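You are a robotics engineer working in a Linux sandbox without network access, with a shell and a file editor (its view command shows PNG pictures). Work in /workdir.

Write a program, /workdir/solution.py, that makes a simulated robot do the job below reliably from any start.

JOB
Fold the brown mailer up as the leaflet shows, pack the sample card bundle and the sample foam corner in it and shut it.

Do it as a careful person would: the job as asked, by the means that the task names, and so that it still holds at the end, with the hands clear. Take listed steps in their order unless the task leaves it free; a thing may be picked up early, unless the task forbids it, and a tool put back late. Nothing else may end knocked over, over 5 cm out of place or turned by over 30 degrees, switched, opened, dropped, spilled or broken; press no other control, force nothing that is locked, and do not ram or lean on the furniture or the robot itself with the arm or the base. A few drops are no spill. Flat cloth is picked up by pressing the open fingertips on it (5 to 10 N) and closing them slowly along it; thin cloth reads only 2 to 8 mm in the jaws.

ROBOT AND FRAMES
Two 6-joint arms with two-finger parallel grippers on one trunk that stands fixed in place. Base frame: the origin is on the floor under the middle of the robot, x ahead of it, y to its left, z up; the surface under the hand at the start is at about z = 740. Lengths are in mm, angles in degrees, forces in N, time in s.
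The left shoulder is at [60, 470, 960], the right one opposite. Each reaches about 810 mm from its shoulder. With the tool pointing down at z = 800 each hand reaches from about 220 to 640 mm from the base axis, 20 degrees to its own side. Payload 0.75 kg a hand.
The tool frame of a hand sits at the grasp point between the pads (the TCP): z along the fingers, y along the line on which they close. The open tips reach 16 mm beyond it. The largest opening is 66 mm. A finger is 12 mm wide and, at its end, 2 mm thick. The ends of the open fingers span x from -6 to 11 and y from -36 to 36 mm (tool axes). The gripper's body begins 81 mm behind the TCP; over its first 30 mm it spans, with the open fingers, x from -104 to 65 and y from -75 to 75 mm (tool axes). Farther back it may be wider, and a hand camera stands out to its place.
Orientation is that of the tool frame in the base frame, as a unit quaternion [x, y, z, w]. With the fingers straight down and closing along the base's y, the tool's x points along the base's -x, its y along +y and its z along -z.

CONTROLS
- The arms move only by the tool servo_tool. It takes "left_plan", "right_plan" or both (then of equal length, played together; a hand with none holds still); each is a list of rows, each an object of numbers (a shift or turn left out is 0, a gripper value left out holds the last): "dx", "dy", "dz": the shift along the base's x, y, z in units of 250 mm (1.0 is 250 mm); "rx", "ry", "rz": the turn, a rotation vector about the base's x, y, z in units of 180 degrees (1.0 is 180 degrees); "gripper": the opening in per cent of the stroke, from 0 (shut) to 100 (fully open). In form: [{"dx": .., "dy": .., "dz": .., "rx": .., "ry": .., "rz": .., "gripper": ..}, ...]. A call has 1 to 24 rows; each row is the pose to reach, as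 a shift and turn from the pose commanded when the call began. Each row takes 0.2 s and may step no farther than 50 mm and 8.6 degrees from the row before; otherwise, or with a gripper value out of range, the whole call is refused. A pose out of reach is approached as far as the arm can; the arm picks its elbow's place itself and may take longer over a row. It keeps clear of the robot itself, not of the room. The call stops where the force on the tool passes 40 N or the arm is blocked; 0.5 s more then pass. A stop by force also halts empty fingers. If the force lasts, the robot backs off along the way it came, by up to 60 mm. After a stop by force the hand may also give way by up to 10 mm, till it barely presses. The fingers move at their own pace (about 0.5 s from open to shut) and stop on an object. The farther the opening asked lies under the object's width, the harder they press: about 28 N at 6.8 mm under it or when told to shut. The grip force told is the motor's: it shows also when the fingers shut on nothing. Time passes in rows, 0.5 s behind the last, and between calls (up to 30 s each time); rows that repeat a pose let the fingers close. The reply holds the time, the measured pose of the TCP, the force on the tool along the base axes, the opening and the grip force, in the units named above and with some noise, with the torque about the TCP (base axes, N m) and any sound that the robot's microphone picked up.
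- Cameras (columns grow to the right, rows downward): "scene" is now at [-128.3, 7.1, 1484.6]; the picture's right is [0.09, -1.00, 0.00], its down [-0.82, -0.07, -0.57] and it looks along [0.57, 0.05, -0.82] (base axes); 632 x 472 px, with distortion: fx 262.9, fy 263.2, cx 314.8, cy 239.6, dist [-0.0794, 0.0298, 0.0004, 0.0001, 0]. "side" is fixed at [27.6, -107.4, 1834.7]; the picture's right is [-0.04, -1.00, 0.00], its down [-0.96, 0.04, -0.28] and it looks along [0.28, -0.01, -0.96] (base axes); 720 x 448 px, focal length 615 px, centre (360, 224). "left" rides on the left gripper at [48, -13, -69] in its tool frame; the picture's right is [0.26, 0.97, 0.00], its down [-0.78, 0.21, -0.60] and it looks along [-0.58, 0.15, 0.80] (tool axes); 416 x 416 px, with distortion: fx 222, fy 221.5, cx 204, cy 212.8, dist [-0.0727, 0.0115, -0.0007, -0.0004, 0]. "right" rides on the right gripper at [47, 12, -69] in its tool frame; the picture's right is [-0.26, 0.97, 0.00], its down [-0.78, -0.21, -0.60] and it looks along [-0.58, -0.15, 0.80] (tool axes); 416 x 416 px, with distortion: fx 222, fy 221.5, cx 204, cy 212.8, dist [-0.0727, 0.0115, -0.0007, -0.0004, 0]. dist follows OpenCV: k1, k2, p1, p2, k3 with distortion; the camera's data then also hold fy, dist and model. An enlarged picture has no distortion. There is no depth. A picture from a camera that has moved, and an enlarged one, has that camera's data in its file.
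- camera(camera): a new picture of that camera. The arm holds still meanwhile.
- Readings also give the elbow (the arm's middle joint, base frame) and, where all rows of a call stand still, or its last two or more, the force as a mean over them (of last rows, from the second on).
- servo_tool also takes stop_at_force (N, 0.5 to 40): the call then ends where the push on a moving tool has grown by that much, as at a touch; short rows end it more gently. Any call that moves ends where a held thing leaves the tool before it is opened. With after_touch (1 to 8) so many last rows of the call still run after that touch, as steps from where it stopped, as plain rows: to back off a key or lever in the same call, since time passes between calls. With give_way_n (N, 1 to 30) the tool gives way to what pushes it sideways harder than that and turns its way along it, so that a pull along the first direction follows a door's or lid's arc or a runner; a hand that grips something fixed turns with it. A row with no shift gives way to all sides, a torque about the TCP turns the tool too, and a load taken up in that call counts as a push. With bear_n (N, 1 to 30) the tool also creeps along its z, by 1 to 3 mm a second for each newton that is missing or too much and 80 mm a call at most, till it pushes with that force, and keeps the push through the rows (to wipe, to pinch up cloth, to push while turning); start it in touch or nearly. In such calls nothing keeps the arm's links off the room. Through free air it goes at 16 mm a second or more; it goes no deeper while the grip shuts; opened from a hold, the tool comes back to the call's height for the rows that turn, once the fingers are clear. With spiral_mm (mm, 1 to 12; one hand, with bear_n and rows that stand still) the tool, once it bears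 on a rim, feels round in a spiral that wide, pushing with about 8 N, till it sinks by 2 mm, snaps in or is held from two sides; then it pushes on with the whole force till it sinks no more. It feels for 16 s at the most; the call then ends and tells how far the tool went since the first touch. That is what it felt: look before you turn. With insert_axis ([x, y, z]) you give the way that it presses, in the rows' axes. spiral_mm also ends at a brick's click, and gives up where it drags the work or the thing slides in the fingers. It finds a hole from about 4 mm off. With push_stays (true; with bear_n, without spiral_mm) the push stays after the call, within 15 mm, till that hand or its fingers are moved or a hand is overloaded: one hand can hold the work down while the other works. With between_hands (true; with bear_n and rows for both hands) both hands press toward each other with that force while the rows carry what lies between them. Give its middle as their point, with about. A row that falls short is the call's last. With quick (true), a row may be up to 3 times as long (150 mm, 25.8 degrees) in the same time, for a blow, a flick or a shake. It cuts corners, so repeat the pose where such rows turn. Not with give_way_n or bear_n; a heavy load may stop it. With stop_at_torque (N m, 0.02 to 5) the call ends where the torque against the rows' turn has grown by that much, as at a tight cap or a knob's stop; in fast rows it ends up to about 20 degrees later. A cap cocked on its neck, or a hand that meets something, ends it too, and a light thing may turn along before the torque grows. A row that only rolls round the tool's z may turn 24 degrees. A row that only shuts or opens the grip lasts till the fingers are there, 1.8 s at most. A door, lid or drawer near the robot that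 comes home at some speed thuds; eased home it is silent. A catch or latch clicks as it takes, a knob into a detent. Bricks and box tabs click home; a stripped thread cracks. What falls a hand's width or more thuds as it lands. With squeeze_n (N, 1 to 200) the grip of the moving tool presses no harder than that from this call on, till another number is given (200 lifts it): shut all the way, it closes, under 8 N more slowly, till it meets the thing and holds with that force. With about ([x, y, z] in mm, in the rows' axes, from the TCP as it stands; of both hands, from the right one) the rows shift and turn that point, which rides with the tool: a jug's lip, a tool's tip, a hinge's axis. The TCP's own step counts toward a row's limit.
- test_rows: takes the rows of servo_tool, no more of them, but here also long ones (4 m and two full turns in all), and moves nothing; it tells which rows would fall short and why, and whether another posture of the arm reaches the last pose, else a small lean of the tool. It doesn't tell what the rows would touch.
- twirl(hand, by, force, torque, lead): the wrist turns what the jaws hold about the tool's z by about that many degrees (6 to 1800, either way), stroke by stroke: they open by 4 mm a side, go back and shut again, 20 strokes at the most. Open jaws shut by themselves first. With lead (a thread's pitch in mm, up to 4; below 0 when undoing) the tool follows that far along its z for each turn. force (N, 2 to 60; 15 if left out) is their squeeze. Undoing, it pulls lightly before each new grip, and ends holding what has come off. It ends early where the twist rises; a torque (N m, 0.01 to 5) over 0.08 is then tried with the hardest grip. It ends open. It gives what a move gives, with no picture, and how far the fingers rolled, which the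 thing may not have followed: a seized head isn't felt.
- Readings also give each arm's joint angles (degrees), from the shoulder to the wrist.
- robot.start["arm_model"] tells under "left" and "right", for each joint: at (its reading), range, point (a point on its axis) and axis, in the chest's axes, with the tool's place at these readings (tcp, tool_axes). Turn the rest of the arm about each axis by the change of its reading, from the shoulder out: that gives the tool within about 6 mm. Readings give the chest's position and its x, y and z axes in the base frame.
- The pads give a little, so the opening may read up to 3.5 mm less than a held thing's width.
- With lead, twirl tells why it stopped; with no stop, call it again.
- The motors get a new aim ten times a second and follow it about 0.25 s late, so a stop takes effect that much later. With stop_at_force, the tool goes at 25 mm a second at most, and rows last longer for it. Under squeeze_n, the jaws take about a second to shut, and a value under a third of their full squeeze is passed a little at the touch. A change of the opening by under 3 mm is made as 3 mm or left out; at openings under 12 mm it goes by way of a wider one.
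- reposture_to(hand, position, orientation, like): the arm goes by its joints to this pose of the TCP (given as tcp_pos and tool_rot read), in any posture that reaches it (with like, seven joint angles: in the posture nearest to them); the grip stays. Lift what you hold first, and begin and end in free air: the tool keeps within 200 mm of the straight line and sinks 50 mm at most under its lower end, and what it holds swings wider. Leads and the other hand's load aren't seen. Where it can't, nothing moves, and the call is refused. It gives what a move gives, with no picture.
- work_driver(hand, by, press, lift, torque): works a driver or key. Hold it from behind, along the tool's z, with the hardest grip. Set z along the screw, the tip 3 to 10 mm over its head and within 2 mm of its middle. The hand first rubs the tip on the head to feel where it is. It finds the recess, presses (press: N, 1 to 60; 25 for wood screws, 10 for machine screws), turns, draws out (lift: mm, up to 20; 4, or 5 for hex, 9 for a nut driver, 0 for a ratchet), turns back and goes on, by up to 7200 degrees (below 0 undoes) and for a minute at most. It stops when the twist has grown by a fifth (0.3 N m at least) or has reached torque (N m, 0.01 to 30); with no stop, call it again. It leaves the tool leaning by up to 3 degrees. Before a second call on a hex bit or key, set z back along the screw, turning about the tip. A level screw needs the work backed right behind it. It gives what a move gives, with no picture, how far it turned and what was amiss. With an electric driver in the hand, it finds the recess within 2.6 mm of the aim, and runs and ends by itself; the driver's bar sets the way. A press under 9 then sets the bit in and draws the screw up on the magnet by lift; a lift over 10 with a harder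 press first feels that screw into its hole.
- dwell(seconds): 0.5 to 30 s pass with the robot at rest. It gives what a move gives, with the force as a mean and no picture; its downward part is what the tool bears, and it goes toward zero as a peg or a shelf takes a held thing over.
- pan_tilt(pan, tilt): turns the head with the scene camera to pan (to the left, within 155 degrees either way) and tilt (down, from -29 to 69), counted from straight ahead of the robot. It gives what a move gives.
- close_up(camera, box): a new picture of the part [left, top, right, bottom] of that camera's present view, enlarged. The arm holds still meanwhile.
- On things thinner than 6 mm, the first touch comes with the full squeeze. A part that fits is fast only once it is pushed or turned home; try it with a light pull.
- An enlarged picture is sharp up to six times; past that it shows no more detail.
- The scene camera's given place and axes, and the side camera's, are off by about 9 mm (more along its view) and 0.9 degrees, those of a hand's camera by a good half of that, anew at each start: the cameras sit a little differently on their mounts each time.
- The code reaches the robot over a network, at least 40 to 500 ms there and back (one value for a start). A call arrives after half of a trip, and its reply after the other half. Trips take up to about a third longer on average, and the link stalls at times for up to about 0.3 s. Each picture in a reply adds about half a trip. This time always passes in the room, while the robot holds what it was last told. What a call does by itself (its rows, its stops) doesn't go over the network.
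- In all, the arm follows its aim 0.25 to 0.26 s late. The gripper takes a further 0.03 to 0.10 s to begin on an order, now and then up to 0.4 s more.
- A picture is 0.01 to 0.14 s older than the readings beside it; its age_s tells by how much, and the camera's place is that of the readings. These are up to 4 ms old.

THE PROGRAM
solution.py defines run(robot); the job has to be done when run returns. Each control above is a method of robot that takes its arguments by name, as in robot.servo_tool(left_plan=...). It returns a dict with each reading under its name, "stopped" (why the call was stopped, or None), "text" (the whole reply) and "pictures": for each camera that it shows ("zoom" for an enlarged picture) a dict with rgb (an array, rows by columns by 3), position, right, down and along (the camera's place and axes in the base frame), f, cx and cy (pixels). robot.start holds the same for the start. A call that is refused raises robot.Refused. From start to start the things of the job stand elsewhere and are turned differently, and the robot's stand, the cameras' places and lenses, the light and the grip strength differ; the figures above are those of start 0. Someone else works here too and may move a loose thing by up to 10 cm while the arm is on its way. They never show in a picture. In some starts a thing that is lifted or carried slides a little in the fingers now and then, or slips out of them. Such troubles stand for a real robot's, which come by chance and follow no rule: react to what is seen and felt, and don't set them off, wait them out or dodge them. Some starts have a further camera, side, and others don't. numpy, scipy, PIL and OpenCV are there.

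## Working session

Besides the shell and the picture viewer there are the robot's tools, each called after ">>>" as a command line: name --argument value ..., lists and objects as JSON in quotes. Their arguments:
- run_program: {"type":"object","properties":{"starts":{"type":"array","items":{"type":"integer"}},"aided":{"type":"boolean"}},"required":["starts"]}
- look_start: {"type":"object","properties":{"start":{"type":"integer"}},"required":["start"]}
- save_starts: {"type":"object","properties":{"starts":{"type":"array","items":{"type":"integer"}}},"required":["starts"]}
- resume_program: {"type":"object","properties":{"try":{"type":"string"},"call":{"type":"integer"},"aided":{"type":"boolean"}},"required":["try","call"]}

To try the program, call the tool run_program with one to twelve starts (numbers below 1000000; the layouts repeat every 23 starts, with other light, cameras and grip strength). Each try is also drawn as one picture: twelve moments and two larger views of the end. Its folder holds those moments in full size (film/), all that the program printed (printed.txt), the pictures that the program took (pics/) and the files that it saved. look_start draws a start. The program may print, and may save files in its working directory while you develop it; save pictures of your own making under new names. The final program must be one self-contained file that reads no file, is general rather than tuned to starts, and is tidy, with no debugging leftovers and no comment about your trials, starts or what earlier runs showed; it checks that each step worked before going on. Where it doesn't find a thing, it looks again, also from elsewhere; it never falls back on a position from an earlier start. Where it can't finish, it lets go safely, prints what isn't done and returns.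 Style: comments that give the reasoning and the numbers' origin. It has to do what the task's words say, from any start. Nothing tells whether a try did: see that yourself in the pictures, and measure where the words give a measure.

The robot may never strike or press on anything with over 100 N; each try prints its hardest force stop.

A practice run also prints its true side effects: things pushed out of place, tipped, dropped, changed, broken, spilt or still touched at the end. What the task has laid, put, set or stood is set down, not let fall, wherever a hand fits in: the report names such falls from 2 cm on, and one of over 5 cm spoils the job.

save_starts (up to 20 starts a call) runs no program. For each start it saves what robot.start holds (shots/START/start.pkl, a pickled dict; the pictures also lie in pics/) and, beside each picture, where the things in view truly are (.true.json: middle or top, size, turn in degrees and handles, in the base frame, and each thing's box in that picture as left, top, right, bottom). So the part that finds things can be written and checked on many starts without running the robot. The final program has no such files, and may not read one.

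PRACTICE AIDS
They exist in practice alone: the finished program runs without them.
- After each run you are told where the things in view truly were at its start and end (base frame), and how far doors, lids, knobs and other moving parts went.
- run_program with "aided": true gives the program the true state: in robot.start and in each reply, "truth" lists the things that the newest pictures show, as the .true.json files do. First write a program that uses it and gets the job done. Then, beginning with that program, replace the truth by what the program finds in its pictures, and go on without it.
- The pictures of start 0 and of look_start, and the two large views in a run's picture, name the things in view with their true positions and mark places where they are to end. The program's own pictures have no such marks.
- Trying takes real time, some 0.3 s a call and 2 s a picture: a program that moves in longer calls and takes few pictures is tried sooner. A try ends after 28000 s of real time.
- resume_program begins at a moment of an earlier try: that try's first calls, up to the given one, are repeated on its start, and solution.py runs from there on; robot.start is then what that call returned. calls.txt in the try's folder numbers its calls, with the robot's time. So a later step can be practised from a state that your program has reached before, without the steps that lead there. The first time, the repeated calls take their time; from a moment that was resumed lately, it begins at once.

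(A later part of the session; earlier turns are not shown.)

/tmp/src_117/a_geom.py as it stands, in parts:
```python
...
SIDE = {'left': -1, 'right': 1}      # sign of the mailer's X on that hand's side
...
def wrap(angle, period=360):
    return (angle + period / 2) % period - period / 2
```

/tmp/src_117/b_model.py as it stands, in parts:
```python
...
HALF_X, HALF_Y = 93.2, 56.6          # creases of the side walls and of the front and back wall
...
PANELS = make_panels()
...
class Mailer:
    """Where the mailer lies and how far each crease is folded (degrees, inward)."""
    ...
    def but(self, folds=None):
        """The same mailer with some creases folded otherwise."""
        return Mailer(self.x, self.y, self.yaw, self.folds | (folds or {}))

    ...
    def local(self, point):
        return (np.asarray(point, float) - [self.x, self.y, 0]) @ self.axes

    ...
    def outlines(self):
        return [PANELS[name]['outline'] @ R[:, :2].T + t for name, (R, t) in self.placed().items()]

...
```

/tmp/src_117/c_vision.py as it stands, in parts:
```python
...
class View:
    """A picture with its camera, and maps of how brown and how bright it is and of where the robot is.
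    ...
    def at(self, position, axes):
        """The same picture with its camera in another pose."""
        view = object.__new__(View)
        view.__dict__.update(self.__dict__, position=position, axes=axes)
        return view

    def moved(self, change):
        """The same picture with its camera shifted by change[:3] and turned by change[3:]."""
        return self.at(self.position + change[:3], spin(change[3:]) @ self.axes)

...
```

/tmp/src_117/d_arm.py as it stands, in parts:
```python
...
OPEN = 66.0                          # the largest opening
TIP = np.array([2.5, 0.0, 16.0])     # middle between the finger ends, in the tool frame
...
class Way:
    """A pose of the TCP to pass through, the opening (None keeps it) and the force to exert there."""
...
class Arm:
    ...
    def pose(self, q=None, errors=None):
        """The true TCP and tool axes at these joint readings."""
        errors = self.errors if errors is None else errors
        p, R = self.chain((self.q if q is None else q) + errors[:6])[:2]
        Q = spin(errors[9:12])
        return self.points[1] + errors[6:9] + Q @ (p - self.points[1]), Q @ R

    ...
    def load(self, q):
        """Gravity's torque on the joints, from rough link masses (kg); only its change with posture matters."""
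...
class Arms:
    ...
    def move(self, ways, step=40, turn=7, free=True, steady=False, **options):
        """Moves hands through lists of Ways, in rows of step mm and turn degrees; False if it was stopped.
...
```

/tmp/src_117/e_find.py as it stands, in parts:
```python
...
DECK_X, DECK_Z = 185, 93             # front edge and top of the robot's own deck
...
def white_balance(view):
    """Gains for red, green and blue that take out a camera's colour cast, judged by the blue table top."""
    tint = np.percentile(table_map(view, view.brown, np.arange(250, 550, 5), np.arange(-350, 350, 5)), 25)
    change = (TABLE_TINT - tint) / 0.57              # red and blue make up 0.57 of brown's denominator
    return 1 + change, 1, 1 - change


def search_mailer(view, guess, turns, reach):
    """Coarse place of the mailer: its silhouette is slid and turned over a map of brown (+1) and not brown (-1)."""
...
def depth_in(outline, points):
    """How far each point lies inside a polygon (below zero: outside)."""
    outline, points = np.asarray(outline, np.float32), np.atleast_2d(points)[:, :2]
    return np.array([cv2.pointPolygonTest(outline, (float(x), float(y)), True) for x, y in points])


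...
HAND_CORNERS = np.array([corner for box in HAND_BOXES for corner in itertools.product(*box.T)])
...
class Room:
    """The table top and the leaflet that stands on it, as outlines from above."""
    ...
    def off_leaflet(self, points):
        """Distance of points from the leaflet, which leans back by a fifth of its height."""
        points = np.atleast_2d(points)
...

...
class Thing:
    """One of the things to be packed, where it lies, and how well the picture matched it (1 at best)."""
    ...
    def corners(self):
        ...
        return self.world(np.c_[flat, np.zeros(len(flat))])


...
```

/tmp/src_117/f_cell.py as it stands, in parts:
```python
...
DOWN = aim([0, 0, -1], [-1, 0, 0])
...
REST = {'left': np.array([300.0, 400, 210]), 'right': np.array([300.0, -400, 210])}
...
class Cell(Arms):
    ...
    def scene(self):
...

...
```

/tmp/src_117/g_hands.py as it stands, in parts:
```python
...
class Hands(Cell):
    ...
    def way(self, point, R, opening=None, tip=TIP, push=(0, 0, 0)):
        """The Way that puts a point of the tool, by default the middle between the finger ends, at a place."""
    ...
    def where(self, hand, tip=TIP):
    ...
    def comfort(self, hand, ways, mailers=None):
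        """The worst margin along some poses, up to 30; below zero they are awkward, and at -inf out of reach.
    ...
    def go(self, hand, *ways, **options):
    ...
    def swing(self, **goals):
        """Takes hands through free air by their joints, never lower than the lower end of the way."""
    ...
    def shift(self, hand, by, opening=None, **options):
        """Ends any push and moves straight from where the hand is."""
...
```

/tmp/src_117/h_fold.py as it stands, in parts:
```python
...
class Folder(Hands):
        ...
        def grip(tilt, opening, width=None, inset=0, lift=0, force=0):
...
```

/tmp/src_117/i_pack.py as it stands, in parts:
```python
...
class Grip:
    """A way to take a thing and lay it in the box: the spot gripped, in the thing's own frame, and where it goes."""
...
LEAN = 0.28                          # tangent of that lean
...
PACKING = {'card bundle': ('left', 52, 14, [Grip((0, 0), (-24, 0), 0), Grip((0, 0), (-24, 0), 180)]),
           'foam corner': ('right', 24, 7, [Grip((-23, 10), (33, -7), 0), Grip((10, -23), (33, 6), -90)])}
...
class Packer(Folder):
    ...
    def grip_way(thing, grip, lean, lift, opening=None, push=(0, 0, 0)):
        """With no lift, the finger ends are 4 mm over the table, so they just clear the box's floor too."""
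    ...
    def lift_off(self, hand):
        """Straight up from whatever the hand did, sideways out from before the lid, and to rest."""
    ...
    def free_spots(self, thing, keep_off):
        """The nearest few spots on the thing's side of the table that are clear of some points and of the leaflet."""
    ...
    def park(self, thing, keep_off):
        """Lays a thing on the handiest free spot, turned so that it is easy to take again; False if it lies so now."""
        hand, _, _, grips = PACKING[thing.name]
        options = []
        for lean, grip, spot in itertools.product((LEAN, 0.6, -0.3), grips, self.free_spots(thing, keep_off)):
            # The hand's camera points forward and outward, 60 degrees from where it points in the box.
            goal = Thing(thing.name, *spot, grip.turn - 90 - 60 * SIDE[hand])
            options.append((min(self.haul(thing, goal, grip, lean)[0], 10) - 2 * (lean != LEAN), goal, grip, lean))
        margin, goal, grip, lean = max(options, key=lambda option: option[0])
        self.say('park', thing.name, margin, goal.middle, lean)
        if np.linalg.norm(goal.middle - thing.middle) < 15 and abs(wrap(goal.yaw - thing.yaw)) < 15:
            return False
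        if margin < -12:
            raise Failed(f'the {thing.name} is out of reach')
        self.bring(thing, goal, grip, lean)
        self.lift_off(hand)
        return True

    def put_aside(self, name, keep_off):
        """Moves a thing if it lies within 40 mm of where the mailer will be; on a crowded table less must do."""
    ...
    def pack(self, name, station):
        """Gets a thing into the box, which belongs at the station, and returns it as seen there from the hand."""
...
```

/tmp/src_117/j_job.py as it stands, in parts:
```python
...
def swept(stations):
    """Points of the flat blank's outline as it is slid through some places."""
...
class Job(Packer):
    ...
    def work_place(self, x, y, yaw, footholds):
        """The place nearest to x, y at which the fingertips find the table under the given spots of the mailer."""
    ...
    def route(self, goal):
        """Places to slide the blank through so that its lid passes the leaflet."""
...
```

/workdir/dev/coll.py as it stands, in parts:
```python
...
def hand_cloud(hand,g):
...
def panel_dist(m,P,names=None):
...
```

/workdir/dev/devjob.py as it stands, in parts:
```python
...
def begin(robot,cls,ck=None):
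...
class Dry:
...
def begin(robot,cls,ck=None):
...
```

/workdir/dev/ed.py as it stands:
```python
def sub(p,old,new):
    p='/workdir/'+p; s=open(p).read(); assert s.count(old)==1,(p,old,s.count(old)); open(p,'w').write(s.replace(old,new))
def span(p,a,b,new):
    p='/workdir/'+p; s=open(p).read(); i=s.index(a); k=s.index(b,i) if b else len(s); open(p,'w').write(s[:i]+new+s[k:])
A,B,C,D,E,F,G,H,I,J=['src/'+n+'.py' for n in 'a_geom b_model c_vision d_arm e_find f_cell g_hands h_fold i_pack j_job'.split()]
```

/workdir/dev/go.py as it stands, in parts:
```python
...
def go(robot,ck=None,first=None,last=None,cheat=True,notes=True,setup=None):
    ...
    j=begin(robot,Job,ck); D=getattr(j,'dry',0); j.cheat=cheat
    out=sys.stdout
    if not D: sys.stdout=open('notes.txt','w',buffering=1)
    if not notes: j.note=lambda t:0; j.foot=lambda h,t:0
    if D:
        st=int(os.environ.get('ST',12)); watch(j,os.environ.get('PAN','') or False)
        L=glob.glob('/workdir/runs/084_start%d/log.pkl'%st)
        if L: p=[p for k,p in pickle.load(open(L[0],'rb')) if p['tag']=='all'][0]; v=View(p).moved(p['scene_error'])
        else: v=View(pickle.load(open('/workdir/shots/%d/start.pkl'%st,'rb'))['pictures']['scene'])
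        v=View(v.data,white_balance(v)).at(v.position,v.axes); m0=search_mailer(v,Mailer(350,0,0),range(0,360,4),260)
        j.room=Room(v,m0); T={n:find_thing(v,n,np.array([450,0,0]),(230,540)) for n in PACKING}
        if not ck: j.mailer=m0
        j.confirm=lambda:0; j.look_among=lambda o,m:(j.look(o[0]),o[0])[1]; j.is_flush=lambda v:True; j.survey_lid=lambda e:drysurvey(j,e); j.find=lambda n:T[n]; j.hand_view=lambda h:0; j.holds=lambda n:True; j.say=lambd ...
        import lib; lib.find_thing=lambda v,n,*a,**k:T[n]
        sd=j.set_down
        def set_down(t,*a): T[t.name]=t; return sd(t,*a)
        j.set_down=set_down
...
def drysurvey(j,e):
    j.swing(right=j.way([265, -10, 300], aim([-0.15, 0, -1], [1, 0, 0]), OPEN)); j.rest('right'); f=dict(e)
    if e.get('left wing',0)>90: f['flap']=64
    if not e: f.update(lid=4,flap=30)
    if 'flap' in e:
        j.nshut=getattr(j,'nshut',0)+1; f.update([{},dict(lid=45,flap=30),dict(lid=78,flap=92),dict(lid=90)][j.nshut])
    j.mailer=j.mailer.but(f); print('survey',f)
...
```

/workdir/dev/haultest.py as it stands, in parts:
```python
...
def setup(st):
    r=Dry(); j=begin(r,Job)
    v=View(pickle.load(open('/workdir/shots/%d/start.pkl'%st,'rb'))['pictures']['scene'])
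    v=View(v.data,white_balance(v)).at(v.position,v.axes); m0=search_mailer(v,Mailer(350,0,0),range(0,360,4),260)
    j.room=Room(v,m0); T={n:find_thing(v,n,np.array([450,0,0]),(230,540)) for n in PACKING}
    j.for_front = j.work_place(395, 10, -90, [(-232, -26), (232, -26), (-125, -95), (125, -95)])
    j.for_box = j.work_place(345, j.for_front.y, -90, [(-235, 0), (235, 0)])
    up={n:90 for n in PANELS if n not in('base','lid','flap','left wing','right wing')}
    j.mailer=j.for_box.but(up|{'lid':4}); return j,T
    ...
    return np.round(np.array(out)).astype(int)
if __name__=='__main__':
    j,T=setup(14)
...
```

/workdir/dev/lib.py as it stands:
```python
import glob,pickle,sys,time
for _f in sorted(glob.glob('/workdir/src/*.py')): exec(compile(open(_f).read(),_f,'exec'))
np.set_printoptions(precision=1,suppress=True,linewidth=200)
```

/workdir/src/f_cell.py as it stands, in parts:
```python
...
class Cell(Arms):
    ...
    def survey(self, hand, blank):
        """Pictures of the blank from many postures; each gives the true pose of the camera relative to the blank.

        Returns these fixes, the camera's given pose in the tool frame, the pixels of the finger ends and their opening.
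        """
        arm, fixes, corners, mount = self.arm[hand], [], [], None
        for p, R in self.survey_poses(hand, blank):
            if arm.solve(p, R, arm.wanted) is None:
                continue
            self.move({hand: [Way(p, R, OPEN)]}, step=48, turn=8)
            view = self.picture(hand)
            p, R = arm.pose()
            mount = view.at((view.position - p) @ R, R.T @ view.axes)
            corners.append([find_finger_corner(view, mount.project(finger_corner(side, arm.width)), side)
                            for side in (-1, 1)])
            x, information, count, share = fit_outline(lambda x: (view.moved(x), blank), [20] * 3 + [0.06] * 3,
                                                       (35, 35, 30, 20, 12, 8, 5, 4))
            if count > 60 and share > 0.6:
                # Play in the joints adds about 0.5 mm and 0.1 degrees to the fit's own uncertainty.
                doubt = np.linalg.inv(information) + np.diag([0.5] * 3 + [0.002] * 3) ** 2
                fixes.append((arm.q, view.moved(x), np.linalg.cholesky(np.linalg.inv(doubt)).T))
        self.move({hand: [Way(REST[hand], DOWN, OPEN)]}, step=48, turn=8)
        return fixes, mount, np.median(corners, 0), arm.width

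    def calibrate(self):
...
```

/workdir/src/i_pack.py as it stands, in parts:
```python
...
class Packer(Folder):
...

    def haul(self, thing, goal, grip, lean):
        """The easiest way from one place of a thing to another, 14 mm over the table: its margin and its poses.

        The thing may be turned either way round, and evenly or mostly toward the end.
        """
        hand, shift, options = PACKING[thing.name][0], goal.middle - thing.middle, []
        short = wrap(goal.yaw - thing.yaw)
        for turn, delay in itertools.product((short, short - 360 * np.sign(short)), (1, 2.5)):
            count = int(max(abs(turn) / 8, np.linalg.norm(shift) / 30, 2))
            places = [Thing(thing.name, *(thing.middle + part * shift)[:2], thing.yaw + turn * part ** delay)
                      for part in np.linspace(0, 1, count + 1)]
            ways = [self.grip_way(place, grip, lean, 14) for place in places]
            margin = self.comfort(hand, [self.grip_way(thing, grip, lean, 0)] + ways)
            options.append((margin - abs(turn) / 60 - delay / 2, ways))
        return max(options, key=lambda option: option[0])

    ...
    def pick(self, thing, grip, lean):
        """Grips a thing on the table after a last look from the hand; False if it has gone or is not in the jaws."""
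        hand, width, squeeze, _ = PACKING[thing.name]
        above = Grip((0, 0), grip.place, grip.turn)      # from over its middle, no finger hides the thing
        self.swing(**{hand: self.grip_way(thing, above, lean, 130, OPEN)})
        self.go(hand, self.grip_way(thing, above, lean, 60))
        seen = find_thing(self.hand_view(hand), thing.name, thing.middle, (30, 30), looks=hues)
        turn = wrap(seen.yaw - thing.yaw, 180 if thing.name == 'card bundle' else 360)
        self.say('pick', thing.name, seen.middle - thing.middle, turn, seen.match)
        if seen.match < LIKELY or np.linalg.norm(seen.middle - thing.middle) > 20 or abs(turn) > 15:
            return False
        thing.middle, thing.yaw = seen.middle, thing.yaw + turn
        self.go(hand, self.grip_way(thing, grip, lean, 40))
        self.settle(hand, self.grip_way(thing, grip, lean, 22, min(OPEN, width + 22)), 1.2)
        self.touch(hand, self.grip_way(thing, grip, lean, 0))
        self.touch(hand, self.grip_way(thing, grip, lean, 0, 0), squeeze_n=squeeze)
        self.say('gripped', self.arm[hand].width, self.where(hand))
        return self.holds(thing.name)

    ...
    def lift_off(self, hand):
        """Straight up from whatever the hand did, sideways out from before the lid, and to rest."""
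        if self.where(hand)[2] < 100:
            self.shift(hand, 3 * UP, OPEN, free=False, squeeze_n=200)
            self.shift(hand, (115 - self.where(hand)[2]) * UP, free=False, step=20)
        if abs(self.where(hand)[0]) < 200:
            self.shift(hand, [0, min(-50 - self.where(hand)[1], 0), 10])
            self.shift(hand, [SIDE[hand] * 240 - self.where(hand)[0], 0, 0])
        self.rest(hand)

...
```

```bash
cd /workdir/dev; cat > /tmp/e1.py <<'E'
from ed import *
sub(I,'''        if abs(self.where(hand)[0]) < 200:
            self.shift(hand, [0, min(-50''','''        if self.mailer.boxed and abs(self.where(hand)[0]) < 200 and self.where(hand)[1] < HALF_Y:
            self.shift(hand, [0, min(-50''')
sub(F,'''        self.move({hand: [Way(REST[hand], DOWN, OPEN)]}, step=48, turn=8)
''','''        self.move({hand: [Way(REST[hand], DOWN, OPEN)]}, step=48, turn=8)
        arm.trail = []
''')
E
PYTHONPATH=.:$PYTHONPATH python3 /tmp/e1.py
cat > mc.py <<'E'
"""Monte Carlo of put_aside and pack with a thing that is moved during the approach: mc.py stage seed count"""
from go import *
import lib, time, io, contextlib
CACHE={}
def setup(st):
    r=Dry(); j=begin(r,Job)
    if st not in CACHE:
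        v=View(pickle.load(open('/workdir/shots/%d/start.pkl'%st,'rb'))['pictures']['scene'])
        v=View(v.data,white_balance(v)).at(v.position,v.axes); m0=search_mailer(v,Mailer(350,0,0),range(0,360,4),260)
        true=json.load(open(glob.glob('/workdir/shots/%d/pics/*scene.true.json'%st)[0])); true=true if isinstance(true,list) else true['things']
        T={t['name'][7:]:(*t['centre'][:2],t['yaw']) for t in true if t['name'].startswith('sample')}
        CACHE[st]=m0,Room(v,m0),T
    j.mailer,j.room,T=CACHE[st]; j.note=lambda t:0
    j.for_back = j.work_place(338, 112, -65, [(60, -120), (-150, 178)])
    j.for_front = j.work_place(395, 10, -90, [(-232, -26), (232, -26), (-125, -95), (125, -95)])
    j.for_box = j.work_place(345, j.for_front.y, -90, [(-235, 0), (235, 0)])
    return j,T
def hits(j,log):
    play=j.play
    def wrapped(commands,**o):
        for h,p in commands.items():
            a=j.arm[h]
            for q,g in p[::2]+p[-1:]:
                P,R=a.pose(q); w=Way(P,R); c=P+HAND_CORNERS@R.T
                vals={'leaflet':j.room.off_leaflet(np.vstack([c,P+R@TIP])),'deck':(c[:,::2]-[DECK_X,DECK_Z]).max(1).min()}
                if j.mailer.boxed and j.where(h)[2]<260:
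                    C=hand_cloud(h,a.opening if g is None else g); C=P+np.vstack(list(C.values()))[::3]@R.T
                    loc=j.mailer.local(P+R@TIP)
                    if not(abs(loc[0])<190 and abs(loc[1])<60): vals['mailer']=min(panel_dist(j.mailer,C).values(),default=99)-2
                for k,v in vals.items():
                    if v<0 and v<log.get(k,(0,))[0]: log[k]=(round(float(v)),[f.name for f in traceback.extract_stack() if '/src/' in f.filename][-3:-1])
        return play(commands,**o)
    j.play=wrapped
def trial(stage,seed,verbose=False):
    rng=np.random.default_rng(seed); st=int(rng.integers(23)); j,T0=setup(st); name=list(PACKING)[seed%2]
    if name not in T0: return
    log={}; hits(j,log); says=[]
    j.say=lambda *a:a[0] in('park','load','TROUBLE') and says.append('%s %s'%(a[0][0],a[2] if isinstance(a[2],str) else '%.0f'%a[2]) if len(a)>2 else str(a))
    blank=swept([j.mailer,j.mailer])
    def free(t):
        c=t.corners()
        if depth_in(j.room.table,c).min()<5 or j.room.off_leaflet(c)<8: return False
        if stage=='box': return (np.abs(j.mailer.local(c)[:,:2])-[96,60]).max(1).min()>3 and (np.abs(j.mailer.local(t.middle)[:2])-[120,84]).max()>0
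        return all(depth_in(o[:,:2],np.vstack([c,t.middle])).max()<-3 for o in j.mailer.outlines())
    def shove(t,turn):
        for _ in range(200):
            a=rng.uniform(0,6.3); d=rng.uniform(30,100); u=Thing(name,t.middle[0]+d*np.cos(a),t.middle[1]+d*np.sin(a),t.yaw+rng.uniform(-turn,turn))
            if free(u): return u
        return t
    T={name:Thing(name,*T0[name])}; T[name].yaw=rng.uniform(-180,180)
    lying = swept([j.mailer] + j.route(j.for_back)); later = swept([j.for_back, j.for_front, j.for_box]); keep=np.vstack([lying, later[later[:, 0] < 540]])
    if stage=='box':
        if np.linalg.norm((keep[:,None]-T[name].corners())[...,:2],axis=2).min()<40:
            T[name]=Thing(name,*j.free_spots(T[name],keep)[0],-90-60*SIDE[PACKING[name][0]])
        up={n:90 for n in PANELS if n not in('base','lid','flap','left wing','right wing')}; j.mailer=j.for_box.but(up|{'lid':-2})
    first=T[name]; moved=[]
    copy=lambda t:Thing(name,*t.middle[:2],t.yaw)
    j.find=lambda n:copy(T[n]); j.holds=lambda n:True
    def hv(h):
        if not moved: T[name]=shove(T[name],25); moved.append(T[name])
    j.hand_view=hv; lib.find_thing=lambda v,n,*a,**k:copy(T[n]); sd=j.set_down
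    def set_down(t,*a): T[t.name]=t; return sd(t,*a)
    j.set_down=set_down; err=''
    try:
        if stage=='box': j.pack(name,j.for_box); j.lift_off(PACKING[name][0])
        else: j.put_aside(name,keep)
    except Failed as e:
        err='FAILED %s %s'%(e,[f.name for f in traceback.extract_tb(e.__traceback__) if '/src/' in f.filename][-4:-1])
        if verbose: traceback.print_exc()
    f=lambda t:'%.0f,%.0f,%.0f'%(*t.middle[:2],t.yaw)
    print(stage,seed,'L%d'%st,name[0],f(first),'>',moved and f(moved[0]),' '.join(says),log or '',err,flush=True)
if __name__=='__main__':
    import json
    for seed in (range(int(sys.argv[2]),int(sys.argv[2])+int(sys.argv[3])) if sys.argv[2]!='-' else map(int,sys.argv[3:])): trial(sys.argv[1],seed,sys.argv[2]=='-')
E
export OMP_NUM_THREADS=1; (timeout 560 python3 mc.py flat 0 200 > /tmp/mc_flat.txt 2>&1 &  timeout 560 python3 mc.py box 0 200 > /tmp/mc_box.txt 2>&1; wait); wc -l /tmp/mc_*.txt; cat /tmp/mc_flat.txt /tmp/mc_box.txt | cut -c1-230
```

```text
  182 /tmp/mc_box.txt
  114 /tmp/mc_flat.txt
  296 total
flat 0 L19 c 450,192,-83 > 480,200,-67 p 10 p 10  
flat 1 L10 f 317,-408,162 > []   
flat 2 L19 c 450,192,-73 > 465,159,-68 p 10 p 10  
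flat 3 L18 f 451,-327,-95 > []   
flat 4 L16 c 371,244,4 > 406,239,9 p 10 p 10  
flat 5 L15 f 343,-340,111 > []   
flat 6 L10 c 401,231,-56 > 363,272,-32 p 10 p 10  
flat 7 L21 f 305,-322,143 > 313,-367,133 p 10  
flat 8 L16 c 371,244,175 > 335,321,194 p 10 p 10  
flat 9 L9 f 239,-383,-77 > []   
flat 10 L17 c 371,436,-105 > []   
flat 11 L3 f 356,-371,-0 > []   
flat 12 L14 c 412,150,161 > 428,190,153 p 10 p 10  
flat 13 L20 f 455,-176,128 > 474,-221,107 p 10  
flat 14 L3 c 593,298,-50 > 514,272,-39 p 10 p 10  
flat 15 L21 f 305,-322,114 > []   
flat 16 L12 c 391,453,-25 > 436,483,-19 p 10  
flat 17 L17 f 351,-303,-122 > 299,-323,-136 p 10  
flat 18 L20 c 419,401,78 > []   
flat 19 L13 f 360,-388,153 > []   
flat 20 L20 c 419,401,-14 > []   
flat 21 L6 f 429,-278,38 > []   
flat 22 L17 c 371,436,-108 > []   
flat 23 L0 f 416,-374,51 > []   
flat 24 L8 c 301,400,-34 > 298,313,-24 p 10 p 10  
flat 25 L11 f 380,-276,-180 > 391,-221,-205 p 10 p 10  
flat 26 L19 c 450,192,-96 > 523,225,-80 p 10 p 10  
flat 27 L0 f 416,-374,-67 > []   
flat 28 L15 c 323,226,139 > 327,194,116 p 10 p 10  
flat 29 L21 f 305,-322,2 > 257,-328,-16 p 10  
flat 30 L2 c 280,314,-26 > 340,353,-11 p 9 p 10  
flat 31 L12 f 531,-172,-156 > 502,-228,-147 p 3  
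flat 32 L20 c 419,401,26 > []   
flat 33 L20 f 455,-176,25 > 495,-201,29 p 10  
flat 34 L1 c 355,382,134 > 358,458,133 p 10  
flat 35 L2 f 371,-319,-15 > []   
flat 36 L8 c 301,400,-37 > 347,365,-27 p 10  
flat 37 L3 f 356,-371,58 > []   
flat 38 L5 c 448,329,-90 > 435,256,-68 p 10 p 10  
flat 39 L22 f 283,-391,14 > []   
flat 40 L12 c 391,453,70 > []   
flat 41 L15 f 343,-340,96 > []   
flat 42 L2 c 280,314,-22 > 331,254,-42 p 8 p 10  
flat 43 L11 f 380,-276,-164 > 468,-265,-160 p 10  
flat 44 L15 c 323,226,-87 > 292,160,-64 p 10 p 10  
flat 45 L21 f 305,-322,10 > 314,-408,11 p 10  
flat 46 L11 c 314,298,-152 > 303,371,-130 p 10 p 10  
flat 47 L2 f 371,-319,91 > []   
flat 48 L2 c 280,314,34 > 327,261,36 p 10 p 10  
flat 49 L0 f 416,-374,34 > []   
flat 50 L17 c 371,436,120 > []   
flat 51 L8 f 372,-326,-69 > []   
flat 52 L22 c 377,243,27 > 347,239,29 p 10 p 10  
flat 53 L17 f 351,-303,79 > []   
flat 54 L7 c 466,232,7 > 528,266,-14 p 10 p 10  
flat 55 L22 f 283,-391,133 > []   
flat 56 L8 c 301,400,-174 > 381,392,-172 p 10  
flat 57 L1 f 315,-273,-11 > 345,-318,-17 p 10  
flat 58 L11 c 314,298,137 > 316,343,154 p 10 p 10  
flat 59 L18 f 451,-327,117 > []   
flat 60 L4 c 606,333,-170 > 699,367,-152 p 10  
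flat 61 L9 f 239,-383,98 > []   
flat 62 L10 c 401,231,89 > 446,237,80 p 10 p 10  
flat 63 L10 f 317,-408,177 > []   
flat 64 L11 c 314,298,8 > 362,319,26 p 10 p 10  
flat 65 L4 f 311,-274,7 > 330,-250,-3 p 10 p 10  
flat 66 L21 c 534,138,69 > 600,171,68 p 8  
flat 67 L18 f 451,-327,-134 > []   
flat 68 L11 c 314,298,125 > 301,261,127 p 10 p 10  
flat 69 L1 f 315,-273,10 > 370,-333,8 p 10  
flat 70 L14 c 412,150,81 > 369,237,93 p 10 p 10  
flat 71 L21 f 305,-322,10 > 311,-396,-5 p 10  
flat 72 L21 c 534,138,-178 > 538,176,-167 p 10 p 10  
flat 73 L18 f 451,-327,-71 > []   
flat 74 L4 c 606,333,7 > 576,328,20 p 10 p 10  
flat 75 L15 f 343,-340,-125 > []   
flat 76 L13 c 281,252,175 > 290,306,159 p 8 p 10  
flat 77 L1 f 315,-273,18 > 317,-220,9 p 10  
flat 78 L16 c 371,244,149 > 372,324,160 p 10 p 10  
flat 79 L2 f 371,-319,-154 > []   
flat 80 L20 c 419,401,-173 > []   
flat 81 L1 f 315,-273,-104 > 377,-310,-107 p 8  
flat 82 L16 c 371,244,128 > 391,341,123 p 10  
flat 83 L17 f 351,-303,-164 > []   
flat 84 L15 c 323,226,144 > 304,313,130 p 10 p 10  
flat 85 L16 f 410,-340,-10 > []   
flat 86 L22 c 377,243,-117 > 335,205,-123 p 10 p 10  
flat 87 L14 f 412,-426,102 > []   
flat 88 L11 c 314,298,73 > 344,327,64 p 10 p 10  
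flat 89 L19 f 393,-464,97 > []   
flat 90 L15 c 323,226,65 > 379,282,83 p 10 p 10  
flat 91 L16 f 410,-340,148 > []   
flat 92 L10 c 401,231,-153 > 369,274,-176 p 10 p 10  
flat 93 L21 f 305,-322,16 > 308,-354,39 p 10  
flat 94 L1 c 355,382,104 > 350,349,95 p 10 p 10  
flat 95 L10 f 317,-408,149 > []   
flat 96 L19 c 450,192,84 > 389,172,86 p 10 p 10  
flat 97 L3 f 356,-371,-24 > []   
flat 98 L7 c 466,232,126 > 511,254,106 p 10 p 10  
flat 99 L22 f 283,-391,23 > []   
flat 100 L17 c 371,436,35 > []   
flat 101 L7 f 463,-242,-51 > 479,-311,-61 p 10  
flat 102 L10 c 401,231,31 > 311,251,34 p 10 p 10  
flat 103 L12 f 531,-172,-99 > 568,-90,-81 p 10 p 8  
flat 104 L16 c 371,244,69 > 379,282,63 p 10 p 10  
flat 105 L6 f 429,-278,177 > 483,-241,172 p 10 p 10  
flat 106 L12 c 391,453,-165 > []   
flat 107 L2 f 371,-319,-8 > []   
flat 108 L0 c 326,258,48 > 366,295,35 p 10 p 10  
flat 109 L12 f 531,-172,123 > 532,-225,128 p 8  
flat 110 L13 c 281,252,4 > 306,228,15 p 10 p 10  
flat 111 L10 f 317,-408,-119 > []   
flat 112 L4 c 606,333,124 > 616,303,103 p 10 p 10  
flat 113 L6 f 429,-278,-126 > 474,-220,-128 p 10 p 10  
box 0 L19 c 370,400,-30 > 400,408,-14 l 17 l 16  
box 1 L10 f 317,-408,162 > 376,-332,153 l 17 l 18  
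box 2 L19 c 370,400,-30 > 385,367,-25 l 17 l 17  
box 3 L18 f 451,-327,-95 > 474,-394,-115 l 16 l 19  
box 4 L16 c 370,440,-30 > 405,435,-25 l 17 l 17  
box 5 L15 f 343,-340,111 > 293,-345,89 l 18 l 15  
box 6 L10 c 370,400,-30 > 332,441,-6 l 17 l 14  
box 7 L21 f 330,-360,-150 > 338,-405,-160 l 18 l 18  
box 8 L16 c 370,440,-30 > 394,385,-42 l 17 l 17  
box 9 L9 f 239,-383,-77 > 299,-373,-77 l -20 p -6 l -20 p -6 l -16 p 10 {'leaflet': (-4, ['rest', 'swing']), 'mailer': (-1, ['carry', 'go'])} 
box 10 L17 c 371,436,-105 > 391,401,-105 l 15 l 10  
box 11 L3 f 356,-371,-0 > 330,-390,-18 l -2 l 2  
box 12 L14 c 370,400,-30 > 442,346,-55 l 17 l 17  
box 13 L20 f 410,-360,-150 > 429,-405,-171 l 18 l 18  
box 14 L3 c 410,440,-30 > 385,353,-23 l 17 l 17  
box 15 L21 f 305,-322,114 > 286,-295,117 l 16 l 15  
box 16 L12 c 370,480,-30 > 415,510,-24 l 14 l 16  
box 17 L17 f 370,-360,-150 > 318,-380,-164 l 18 l 17  
box 18 L20 c 419,401,78 > 412,436,102 l 3 l 11  
box 19 L13 f 360,-388,153 > 355,-354,144 l 17 l 18  
box 20 L20 c 419,401,-14 > 467,447,-19 l 16 l 17  
box 21 L6 f 429,-278,38 > 420,-313,45 l -17 p 10 l -17 p 10 l 18  
box 22 L17 c 371,436,-108 > 435,476,-110 l 15 l 15  
box 23 L0 f 416,-374,51 > 442,-346,59 l 8 l -11 p 8 l 18  
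box 24 L8 c 330,440,-30 > 272,410,-27 l 13 l 3  
box 25 L11 f 370,-360,-150 > 381,-305,-175 l 18 l 14  
box 26 L19 c 370,400,-30 > 299,377,-47 l 17 l 4  
box 27 L0 f 416,-374,-67 > 454,-338,-45 l -17 p 10 l -19 p 8 l 18  
box 28 L15 c 370,400,-30 > 374,368,-52 l 17 l 15  
box 29 L21 f 330,-360,-150 > 282,-366,-169 l 18 l 14  
box 30 L2 c 370,440,-30 > 430,479,-16 l 17 l 16  
box 31 L12 f 410,-360,-150 > 381,-416,-141 l 18 l 18  
box 32 L20 c 419,401,26 > 381,437,35 l 16 l 16  
box 33 L20 f 410,-360,-150 > 450,-385,-146 l 18 l 18  
box 34 L1 c 370,440,-30 > 373,516,-31 l 17 l 14  
box 35 L2 f 371,-319,-15 > 407,-405,1 l -19 p 8 l -20 p 2 l 10  
box 36 L8 c 330,440,-30 > 376,405,-21 l 13 l 17  
box 37 L3 f 356,-371,58 > 428,-338,49 l 16 l -10 p 10 l 18  
box 38 L5 c 410,440,-30 > 397,367,-8 l 17 l 16  
box 39 L22 f 283,-391,14 > 317,-352,18 l 14 l 6  
box 40 L12 c 391,453,70 > 423,441,79 l 15 l 15  
box 41 L15 f 343,-340,96 > 405,-277,114 l 18 l -7 p 10 l 18  
box 42 L2 c 370,440,-30 > 421,380,-50 l 17 l 17  
box 43 L11 f 370,-360,-150 > 383,-278,-162 l 18 l 7  
box 44 L15 c 370,400,-30 > 396,368,-38 l 17 l 17  
box 45 L21 f 330,-360,-150 > 339,-446,-149 l 18 l 15  
box 46 L11 c 370,440,-30 > 288,433,-11 l 17 l 4  
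box 47 L2 f 371,-319,91 > 335,-311,115 l 10 l 17  
box 48 L2 c 370,440,-30 > 292,433,-22 l 17 l 6  
box 49 L0 f 416,-374,34 > 358,-328,41 l -5 p 10 l -10 p 10 l 18  
box 50 L17 c 371,436,120 > 350,408,123 l 12 l 9  
box 51 L8 f 372,-326,-69 > 370,-280,-55 l 2 l -18 p 10 l 18  
box 52 L22 c 370,440,-30 > 340,436,-27 l 17 l 11  
box 53 L17 f 351,-303,79 > 304,-220,59 l -2 l -17 p 10 l 18  
box 54 L7 c 410,440,-30 > 472,474,-51 l 17 l 16  
box 55 L22 f 283,-391,133 > 292,-346,133 l 15 l 15  
box 56 L8 c 330,440,-30 > 410,432,-28 l 13 l 17  
box 57 L1 f 370,-360,-150 > 400,-405,-155 l 18 l 18  
box 58 L11 c 370,440,-30 > 417,400,-45 l 17 l 17  
box 59 L18 f 451,-327,117 > 493,-289,102 l 8 l -16 p 10 l 18  
box 60 L4 c 450,440,-30 > 543,474,-12 l 17 l 16  
box 61 L9 f 239,-383,98 > 266,-310,106 l -8 p -5 l 4  
box 62 L10 c 370,400,-30 > 380,351,-20 l 17 l 17  
box 63 L10 f 317,-408,177 > 338,-346,162 l 17 l 17  
box 64 L11 c 370,440,-30 > 296,412,-53 l 17 l 11  
box 65 L4 f 330,-320,-150 > 297,-288,-128 l 18 l 6  
box 66 L21 c 410,400,-30 > 476,433,-31 l 17 l 17  
box 67 L18 f 451,-327,-134 > 400,-332,-129 l 15 l 18  
box 68 L11 c 370,440,-30 > 337,374,-6 l 17 l 16  
box 69 L1 f 370,-360,-150 > 425,-420,-151 l 18 l 18  
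box 70 L14 c 370,400,-30 > 380,355,-54 l 17 l 16  
box 71 L21 f 330,-360,-150 > 336,-434,-165 l 18 l 18  
box 72 L21 c 410,400,-30 > 414,438,-19 l 17 l 17  
box 73 L18 f 451,-327,-71 > [] l -3  FAILED the right arm does not reach [ 445. -329.  889.] ['load', 'bring', 'pick']
box 74 L4 c 450,440,-30 > 417,371,-27 l 17 l 17  
box 75 L15 f 343,-340,-125 > 304,-407,-103 l 18 l -9 p 4 l 18  
box 76 L13 c 370,400,-30 > 338,326,-51 l 17 l 16  
box 77 L1 f 370,-360,-150 > 372,-307,-159 l 18 l 17  
box 78 L16 c 370,440,-30 > 319,416,-39 l 17 l 11  
box 79 L2 f 371,-319,-154 > 400,-334,-175 l 18 l 6  
box 80 L20 c 419,401,-173 > 489,417,-169 l 16 l 16  
box 81 L1 f 370,-360,-150 > 432,-397,-153 l 18 l 18  
box 82 L16 c 370,440,-30 > 413,424,-40 l 17 l 17  
box 83 L17 f 351,-303,-164 > 316,-341,-172 l 18 l 17  
box 84 L15 c 370,400,-30 > 371,308,-44 l 17 l 17  
box 85 L16 f 410,-340,-10 > 348,-326,9 l -18 p 10 l -15 p 10 l 18  
box 86 L22 c 370,440,-30 > 328,402,-37 l 17 l 10  
box 87 L14 f 412,-426,102 > 442,-370,98 l 18 l 12  
box 88 L11 c 370,440,-30 > 341,367,-22 l 17 l 16  
box 89 L19 f 393,-464,97 > 390,-495,99 l 18 l 18  
box 90 L15 c 370,400,-30 > 311,393,-20 l 17 l 11  
box 91 L16 f 410,-340,148 > 432,-385,164 l 18 l 15  
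box 92 L10 c 370,400,-30 > 338,443,-53 l 17 l 13  
box 93 L21 f 330,-360,-150 > 271,-345,-142 l 18 l 1  
box 94 L1 c 370,440,-30 > 365,407,-39 l 17 l 16  
box 95 L10 f 317,-408,149 > 325,-352,144 l 17 l 17  
box 96 L19 c 370,400,-30 > 309,380,-28 l 17 l 10  
box 97 L3 f 356,-371,-24 > 356,-403,-47 l -7 p 10 l -3  
box 98 L7 c 410,440,-30 > 455,462,-51 l 17 l 15  
box 99 L22 f 283,-391,23 > 284,-339,18 l 14 l 14  
box 100 L17 c 371,436,35 > 363,468,58 l 16 l 15  
box 101 L7 f 410,-360,-150 > 426,-429,-160 l 18 l 18  
box 102 L10 c 370,400,-30 > 393,355,-21 l 17 l 17  
box 103 L12 f 410,-360,-150 > 447,-278,-132 l 18 l 1  
box 104 L16 c 370,440,-30 > 373,359,-34 l 17 l 17  
box 105 L6 f 410,-360,-150 > 464,-323,-155 l 18 l 5  
box 106 L12 c 391,453,-165 > 436,497,-142 l 16 l 16  
box 107 L2 f 371,-319,-8 > 290,-321,-8 l -19 p 10 l -6 p 10 l 17  
box 108 L0 c 370,400,-30 > 315,380,-49 l 17 l 5  
box 109 L12 f 410,-360,-150 > 411,-413,-145 l 18 l 18  
box 110 L13 c 370,400,-30 > 356,336,-43 l 17 l 17  
box 111 L10 f 317,-408,-119 > 383,-353,-96 l 8 l 9  
box 112 L4 c 450,440,-30 > 460,410,-51 l 17 l 17  
box 113 L6 f 410,-360,-150 > 455,-302,-152 l 18 l 5  
box 114 L3 c 410,440,-30 > 337,472,-25 l 17 l 13  
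box 115 L14 f 412,-426,37 > 328,-451,12 l 15 l 16  
box 116 L5 c 410,440,-30 > 503,416,-30 l 17 l 17  
box 117 L3 f 356,-371,-123 > 313,-405,-122 l 15 l 8  
box 118 L8 c 330,440,-30 > 322,484,-28 l 13 l 12  
box 119 L9 f 239,-383,84 > 256,-419,96 l -3 l 1  
box 120 L7 c 410,440,-30 > 347,413,-36 l 17 l 13  
box 121 L6 f 410,-360,-150 > 443,-423,-145 l 18 l 18  
box 122 L19 c 370,400,-30 > 286,396,-51 l 17 l 10  
box 123 L0 f 416,-374,-161 > 424,-332,-177 l 18 l 10  
box 124 L20 c 419,401,103 > 500,386,111 l 7 l 17  
box 125 L10 f 317,-408,-2 > 284,-381,-22 l 16 l 10  
box 126 L6 c 370,440,-30 > 460,480,-49 l 17 l 15  
box 127 L11 f 370,-360,-150 > 341,-271,-159 l 18 l 15  
box 128 L16 c 370,440,-30 > 317,463,-51 l 17 l 12  
box 129 L12 f 410,-360,-150 > 485,-414,-136 l 18 l 18  
box 130 L16 c 370,440,-30 > 340,448,-30 l 17 l 12  
box 131 L10 f 317,-408,36 > 277,-417,16 l 16 l 14  
box 132 L19 c 370,400,-30 > 368,308,-13 l 17 l 16  
box 133 L12 f 410,-360,-150 > 365,-306,-145 l 18 l 18  
box 134 L18 c 410,440,-30 > 329,416,-40 l 17 l 9  
box 135 L10 f 317,-408,-79 > 398,-465,-93 l -6 p 5 l 2  
box 136 L22 c 370,440,-30 > 274,435,-44 l 17 l 7  
box 137 L11 f 370,-360,-150 > 304,-328,-152 l 18 l 17  
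box 138 L14 c 370,400,-30 > 281,364,-12 l 17 l -0  
box 139 L10 f 317,-408,28 > 339,-381,51 l 16 l 17  
box 140 L14 c 370,400,-30 > 358,356,-25 l 17 l 17  
box 141 L8 f 372,-326,179 > 415,-326,181 l 17 l 12  
box 142 L0 c 370,400,-30 > 313,321,-16 l 17 l 13  
box 143 L21 f 330,-360,-150 > 373,-398,-169 l 18 l 18  
box 144 L7 c 410,440,-30 > 399,475,-40 l 17 l 13  
box 145 L12 f 410,-360,-150 > 441,-392,-131 l 18 l 18  
box 146 L20 c 419,401,-44 > 371,425,-23 l 17 l 17  
box 147 L1 f 370,-360,-150 > 325,-411,-136 l 18 l 13  
box 148 L2 c 370,440,-30 > 365,363,-36 l 17 l 17  
box 149 L7 f 410,-360,-150 > 424,-280,-152 l 18 l -4  
box 150 L12 c 370,480,-30 > 382,428,-21 l 14 l 17  
box 151 L16 f 410,-340,-50 > 391,-416,-52 l -18 p 10 l -5  
box 152 L15 c 370,400,-30 > 394,309,-36 l 17 l 17  
box 153 L16 f 410,-340,16 > 479,-282,10 l -17 p 10 l -17 p 10 l 10  
box 154 L6 c 370,440,-30 > 382,482,-10 l 17 l 16  
box 155 L2 f 371,-319,119 > 322,-262,106 l 18 l 14  
box 156 L22 c 370,440,-30 > 399,460,-42 l 17 l 14  
box 157 L0 f 416,-374,130 > 381,-347,122 l 18 l 18  
box 158 L9 c 530,320,-30 > 532,285,-44 l 17 l 12  
box 159 L20 f 410,-360,-150 > 377,-322,-125 l 18 l 18  
box 160 L1 c 370,440,-30 > 323,499,-23 l 17 l 12  
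box 161 L22 f 283,-391,80 > 287,-343,85 l 16 l 15  
box 162 L12 c 391,453,-96 > 338,384,-121 l 15 l 14  
box 163 L10 f 317,-408,-170 > 261,-410,-191 l 17 l 9  
box 164 L12 c 391,453,-52 > 363,484,-68 l 11 l 14  
box 165 L13 f 360,-388,28 > 374,-483,46 l 6 l 5  
box 166 L21 c 410,400,-30 > 398,355,-8 l 17 l 16  
box 167 L17 f 351,-303,54 > 315,-322,69 l -14 p 10 l 16  
box 168 L8 c 330,440,-30 > 367,362,-25 l 13 l 17  
box 169 L20 f 410,-360,-150 > 333,-341,-165 l 18 l 18  
box 170 L18 c 410,440,-30 > 473,365,-46 l 17 l 17  
box 171 L18 f 451,-327,93 > 404,-340,109 l 1 l 15  
box 172 L7 c 410,440,-30 > 366,413,-31 l 17 l 17  
box 173 L19 f 393,-464,2 > 381,-401,-6 l 15 l 3  
box 174 L8 c 330,440,-30 > 382,413,-49 l 13 l 13  
box 175 L17 f 351,-303,9 > 380,-288,-10 l -17 p 10 l -19 p 10 l 18  
box 176 L5 c 410,440,-30 > 493,403,-14 l 17 l 16  
box 177 L15 f 343,-340,-67 > [] l -2  FAILED the right arm does not reach [ 337. -343.  889.] ['load', 'bring', 'pick']
box 178 L12 c 391,453,-163 > 474,455,-174 l 16 l 16  
box 179 L22 f 283,-391,159 > 321,-400,170 l 15 l 17  
box 180 L5 c 410,440,-30 > 368,425,-46 l 17 l 13  
box 181 L16 f 410,-340,32 > 341,-318,51 l -17 p 10 l -2  
```

```bash
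cd /workdir/dev; cat > /tmp/e1.py <<'E'
from ed import *
sub(I,'''    def haul(self, thing, goal, grip, lean):''','''    def approach(self, thing, grip, lean):
        """The poses from which a thing is looked at and taken; from over its middle, no finger hides it."""
        above = Grip((0, 0), grip.place, grip.turn)
        return [self.grip_way(thing, above, lean, lift, OPEN) for lift in (130, 60)]

    def haul(self, thing, goal, grip, lean):''')
sub(I,'''        short = wrap(goal.yaw - thing.yaw)
''','''        short, first = wrap(goal.yaw - thing.yaw), self.approach(thing, grip, lean)
''')
sub(I,'''self.comfort(hand, [self.grip_way(thing, grip, lean, 0)] + ways)''','''self.comfort(hand, first + [self.grip_way(thing, grip, lean, 0)] + ways)''')
sub(I,'''        above = Grip((0, 0), grip.place, grip.turn)      # from over its middle, no finger hides the thing
        self.swing(**{hand: self.grip_way(thing, above, lean, 130, OPEN)})
        self.go(hand, self.grip_way(thing, above, lean, 60))
''','''        high, low = self.approach(thing, grip, lean)
        self.swing(**{hand: high})
        self.go(hand, low)
''')
sub(I,'''"""The poses from which a thing is looked at and taken; from over its middle, no finger hides it."""''','''"""The hand comes down over the thing's middle, from where no finger hides it from the camera."""''')
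E
PYTHONPATH=.:$PYTHONPATH python3 /tmp/e1.py
export OMP_NUM_THREADS=1; (timeout 560 python3 mc.py box - 73 177 9 $(seq 201 2 700) > /tmp/mc_a.txt 2>&1 &  timeout 560 python3 mc.py box - $(seq 701 2 1200) > /tmp/mc_b.txt 2>&1; wait); wc -l /tmp/mc_[ab].txt; head -3 /tmp/mc_a.txt; grep -h "FAILED\|{" /tmp/mc_[ab].txt | cut -c1-250
```

```text
  150 /tmp/mc_a.txt
  146 /tmp/mc_b.txt
  296 total
box 73 L18 f 451,-327,-71 > 439,-229,-85 l -19 p 10 l -11 p 10 l 18  
box 177 L15 f 343,-340,-67 > 287,-378,-51 l -19 p 10 l -3  
box 9 L9 f 239,-383,-77 > 299,-373,-77 l -20 p -7 l -20 p -8 l -16 p 10 {'mailer': (-1, ['carry', 'go'])} 
box 9 L9 f 239,-383,-77 > 299,-373,-77 l -20 p -7 l -20 p -8 l -16 p 10 {'mailer': (-1, ['carry', 'go'])} 
    raise Failed(f'the {thing.name} is out of reach')
box 227 L9 f 239,-383,-4 > [] l -16 p -14  FAILED the foam corner is out of reach ['pack', 'load']
    raise Failed(f'the {thing.name} is out of reach')
box 303 L9 f 239,-383,-30 > [] l -24 p -18  FAILED the foam corner is out of reach ['pack', 'load']
box 401 L9 f 239,-383,-42 > 323,-351,-21 l -32 p -10 l -20 p 1 l -16 p 10 {'mailer': (-1, ['carry', 'go'])} 
    raise Failed(f'the {thing.name} is out of reach')
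box 721 L13 f 360,-388,-96 > 451,-419,-82 l 4 l -38 p -13  FAILED the foam corner is out of reach ['pack', 'load']
```

```bash
cd /workdir/dev; cat > /tmp/e1.py <<'E'
from ed import *
span(I,'''        options = []
        for lean, grip, spot in itertools.product((LEAN, 0.6, -0.3)''','''        margin, goal, grip, lean = max(''','''        # On the open table the hand may also be turned by half a turn and lean either way.
        turned = [Grip(grip.spot[:2], grip.place, grip.turn + 180) for grip in grips]
        # For the next grip the hand's camera will point forward and outward, 60 degrees from where it does in the box.
        goals = [Thing(thing.name, *spot, grip.turn - 90 - 60 * SIDE[hand])
                 for spot in self.free_spots(thing, keep_off) for grip in grips]
        options = []
        for grip, lean, goal in itertools.product(grips + turned, (LEAN, 0.6, -0.3), goals):
            options.append((self.haul(thing, goal, grip, lean)[0], goal, grip, lean))
            if options[-1][0] > 8:
                break
''')
sub(I,'''for grip, lean, goal in itertools.product(grips + turned, (LEAN, 0.6, -0.3), goals):''','''for lean, goal, grip in itertools.product((LEAN, 0.6, -0.3), goals, grips + turned):''')
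sub('dev/mc.py','''T[name].yaw=rng.uniform(-180,180)
''','''T[name].yaw=rng.uniform(-180,180)
    if seed>=2000: st0=stage; stage='flat'; T[name]=shove(T[name],0); stage=st0
''')
E
PYTHONPATH=.:$PYTHONPATH python3 /tmp/e1.py; sed -n '/def park/,/return True/p' ../src/i_pack.py
export OMP_NUM_THREADS=1; (timeout 570 python3 mc.py box - 9 227 303 401 721 $(seq 2001 2 2700) > /tmp/mc_a.txt 2>&1 &  timeout 570 python3 mc.py flat 2000 900 > /tmp/mc_b.txt 2>&1; wait); wc -l /tmp/mc_[ab].txt; head -5 /tmp/mc_a.txt; grep -h "FAILED\|{" /tmp/mc_[ab].txt | cut -c1-250
```

```text
    def park(self, thing, keep_off):
        """Lays a thing on the handiest free spot, turned so that it is easy to take again; False if it lies so now."""
        hand, _, _, grips = PACKING[thing.name]
        # On the open table the hand may also be turned by half a turn and lean either way.
        turned = [Grip(grip.spot[:2], grip.place, grip.turn + 180) for grip in grips]
        # For the next grip the hand's camera will point forward and outward, 60 degrees from where it does in the box.
        goals = [Thing(thing.name, *spot, grip.turn - 90 - 60 * SIDE[hand])
                 for spot in self.free_spots(thing, keep_off) for grip in grips]
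        options = []
        for lean, goal, grip in itertools.product((LEAN, 0.6, -0.3), goals, grips + turned):
            options.append((self.haul(thing, goal, grip, lean)[0], goal, grip, lean))
            if options[-1][0] > 8:
                break
        margin, goal, grip, lean = max(options, key=lambda option: option[0])
        self.say('park', thing.name, margin, goal.middle, lean)
        if np.linalg.norm(goal.middle - thing.middle) < 15 and abs(wrap(goal.yaw - thing.yaw)) < 15:
            return False
        if margin < -12:
            raise Failed(f'the {thing.name} is out of reach')
        self.bring(thing, goal, grip, lean)
        self.lift_off(hand)
        return True
  172 /tmp/mc_a.txt
  506 /tmp/mc_b.txt
  678 total
box 9 L9 f 239,-383,-77 > 299,-373,-77 l -20 p 6 l -20 p 2 l -16 p 21 {'mailer': (-1, ['carry', 'go'])} 
Traceback (most recent call last):
  File "/workdir/dev/mc.py", line 66, in trial
    if stage=='box': j.pack(name,j.for_box); j.lift_off(PACKING[name][0])
                     ~~~~~~^^^^^^^^^^^^^^^^
box 9 L9 f 239,-383,-77 > 299,-373,-77 l -20 p 6 l -20 p 2 l -16 p 21 {'mailer': (-1, ['carry', 'go'])} 
    raise Failed(f'the {thing.name} is out of reach')
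box 227 L9 f 239,-383,-4 > [] l -16 p -12  FAILED the foam corner is out of reach ['pack', 'load']
    raise Failed(f'the {thing.name} is out of reach')
box 303 L9 f 239,-383,-30 > 257,-429,-14 l -24 p -1 l -28 p -13  FAILED the foam corner is out of reach ['pack', 'load']
box 401 L9 f 239,-383,-42 > 323,-351,-21 l -32 p -2 l -20 p 10 l -16 p 18 l -16 p 21 {'mailer': (-1, ['carry', 'go'])} 
    raise Failed(f'the {thing.name} is out of reach')
box 2007 L9 f 255,-308,-6 > 193,-360,-26 l -16 p 14 l -21 p -19  FAILED the foam corner is out of reach ['pack', 'load']
    raise Failed(f'the {thing.name} is out of reach')
box 2017 L9 f 264,-439,13 > [] l -38 p -13  FAILED the foam corner is out of reach ['pack', 'load']
box 2101 L9 f 302,-394,-16 > 265,-405,-15 l -31 p 9 l -23 p -6 l -16 p 30 {'leaflet': (-6, ['rest', 'swing']), 'mailer': (-1, ['carry', 'go'])} 
    raise Failed(f'the {thing.name} is out of reach')
box 2131 L9 f 187,-395,-19 > [] l -21 p -19  FAILED the foam corner is out of reach ['pack', 'load']
    raise Failed(f'the {thing.name} is out of reach')
box 2147 L9 f 172,-345,15 > 139,-313,26 l -21 p -7 l -50 p -40  FAILED the foam corner is out of reach ['pack', 'load']
flat 2048 L21 c 543,41,138 > [] p -inf  FAILED the card bundle is out of reach ['put_aside']
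flat 2066 L21 c 541,90,154 > [] p -inf  FAILED the card bundle is out of reach ['put_aside']
flat 2249 L12 f 538,-96,61 > 553,-36,44 p 10 p -inf  FAILED the foam corner is out of reach ['put_aside']
flat 2256 L9 c 661,158,114 > [] p -inf  FAILED the card bundle is out of reach ['put_aside']
flat 2266 L9 c 621,113,-90 > 633,82,-90 p 8 p -inf  FAILED the card bundle is out of reach ['put_aside']
flat 2368 L9 c 658,163,113 > [] p -inf  FAILED the card bundle is out of reach ['put_aside']
flat 2370 L9 c 681,148,129 > [] p -inf  FAILED the card bundle is out of reach ['put_aside']
flat 2392 L9 c 629,215,-12 > [] p -inf  FAILED the card bundle is out of reach ['put_aside']
flat 2436 L18 c 599,199,52 > 669,189,66 p 9 p -inf  FAILED the card bundle is out of reach ['put_aside']
```

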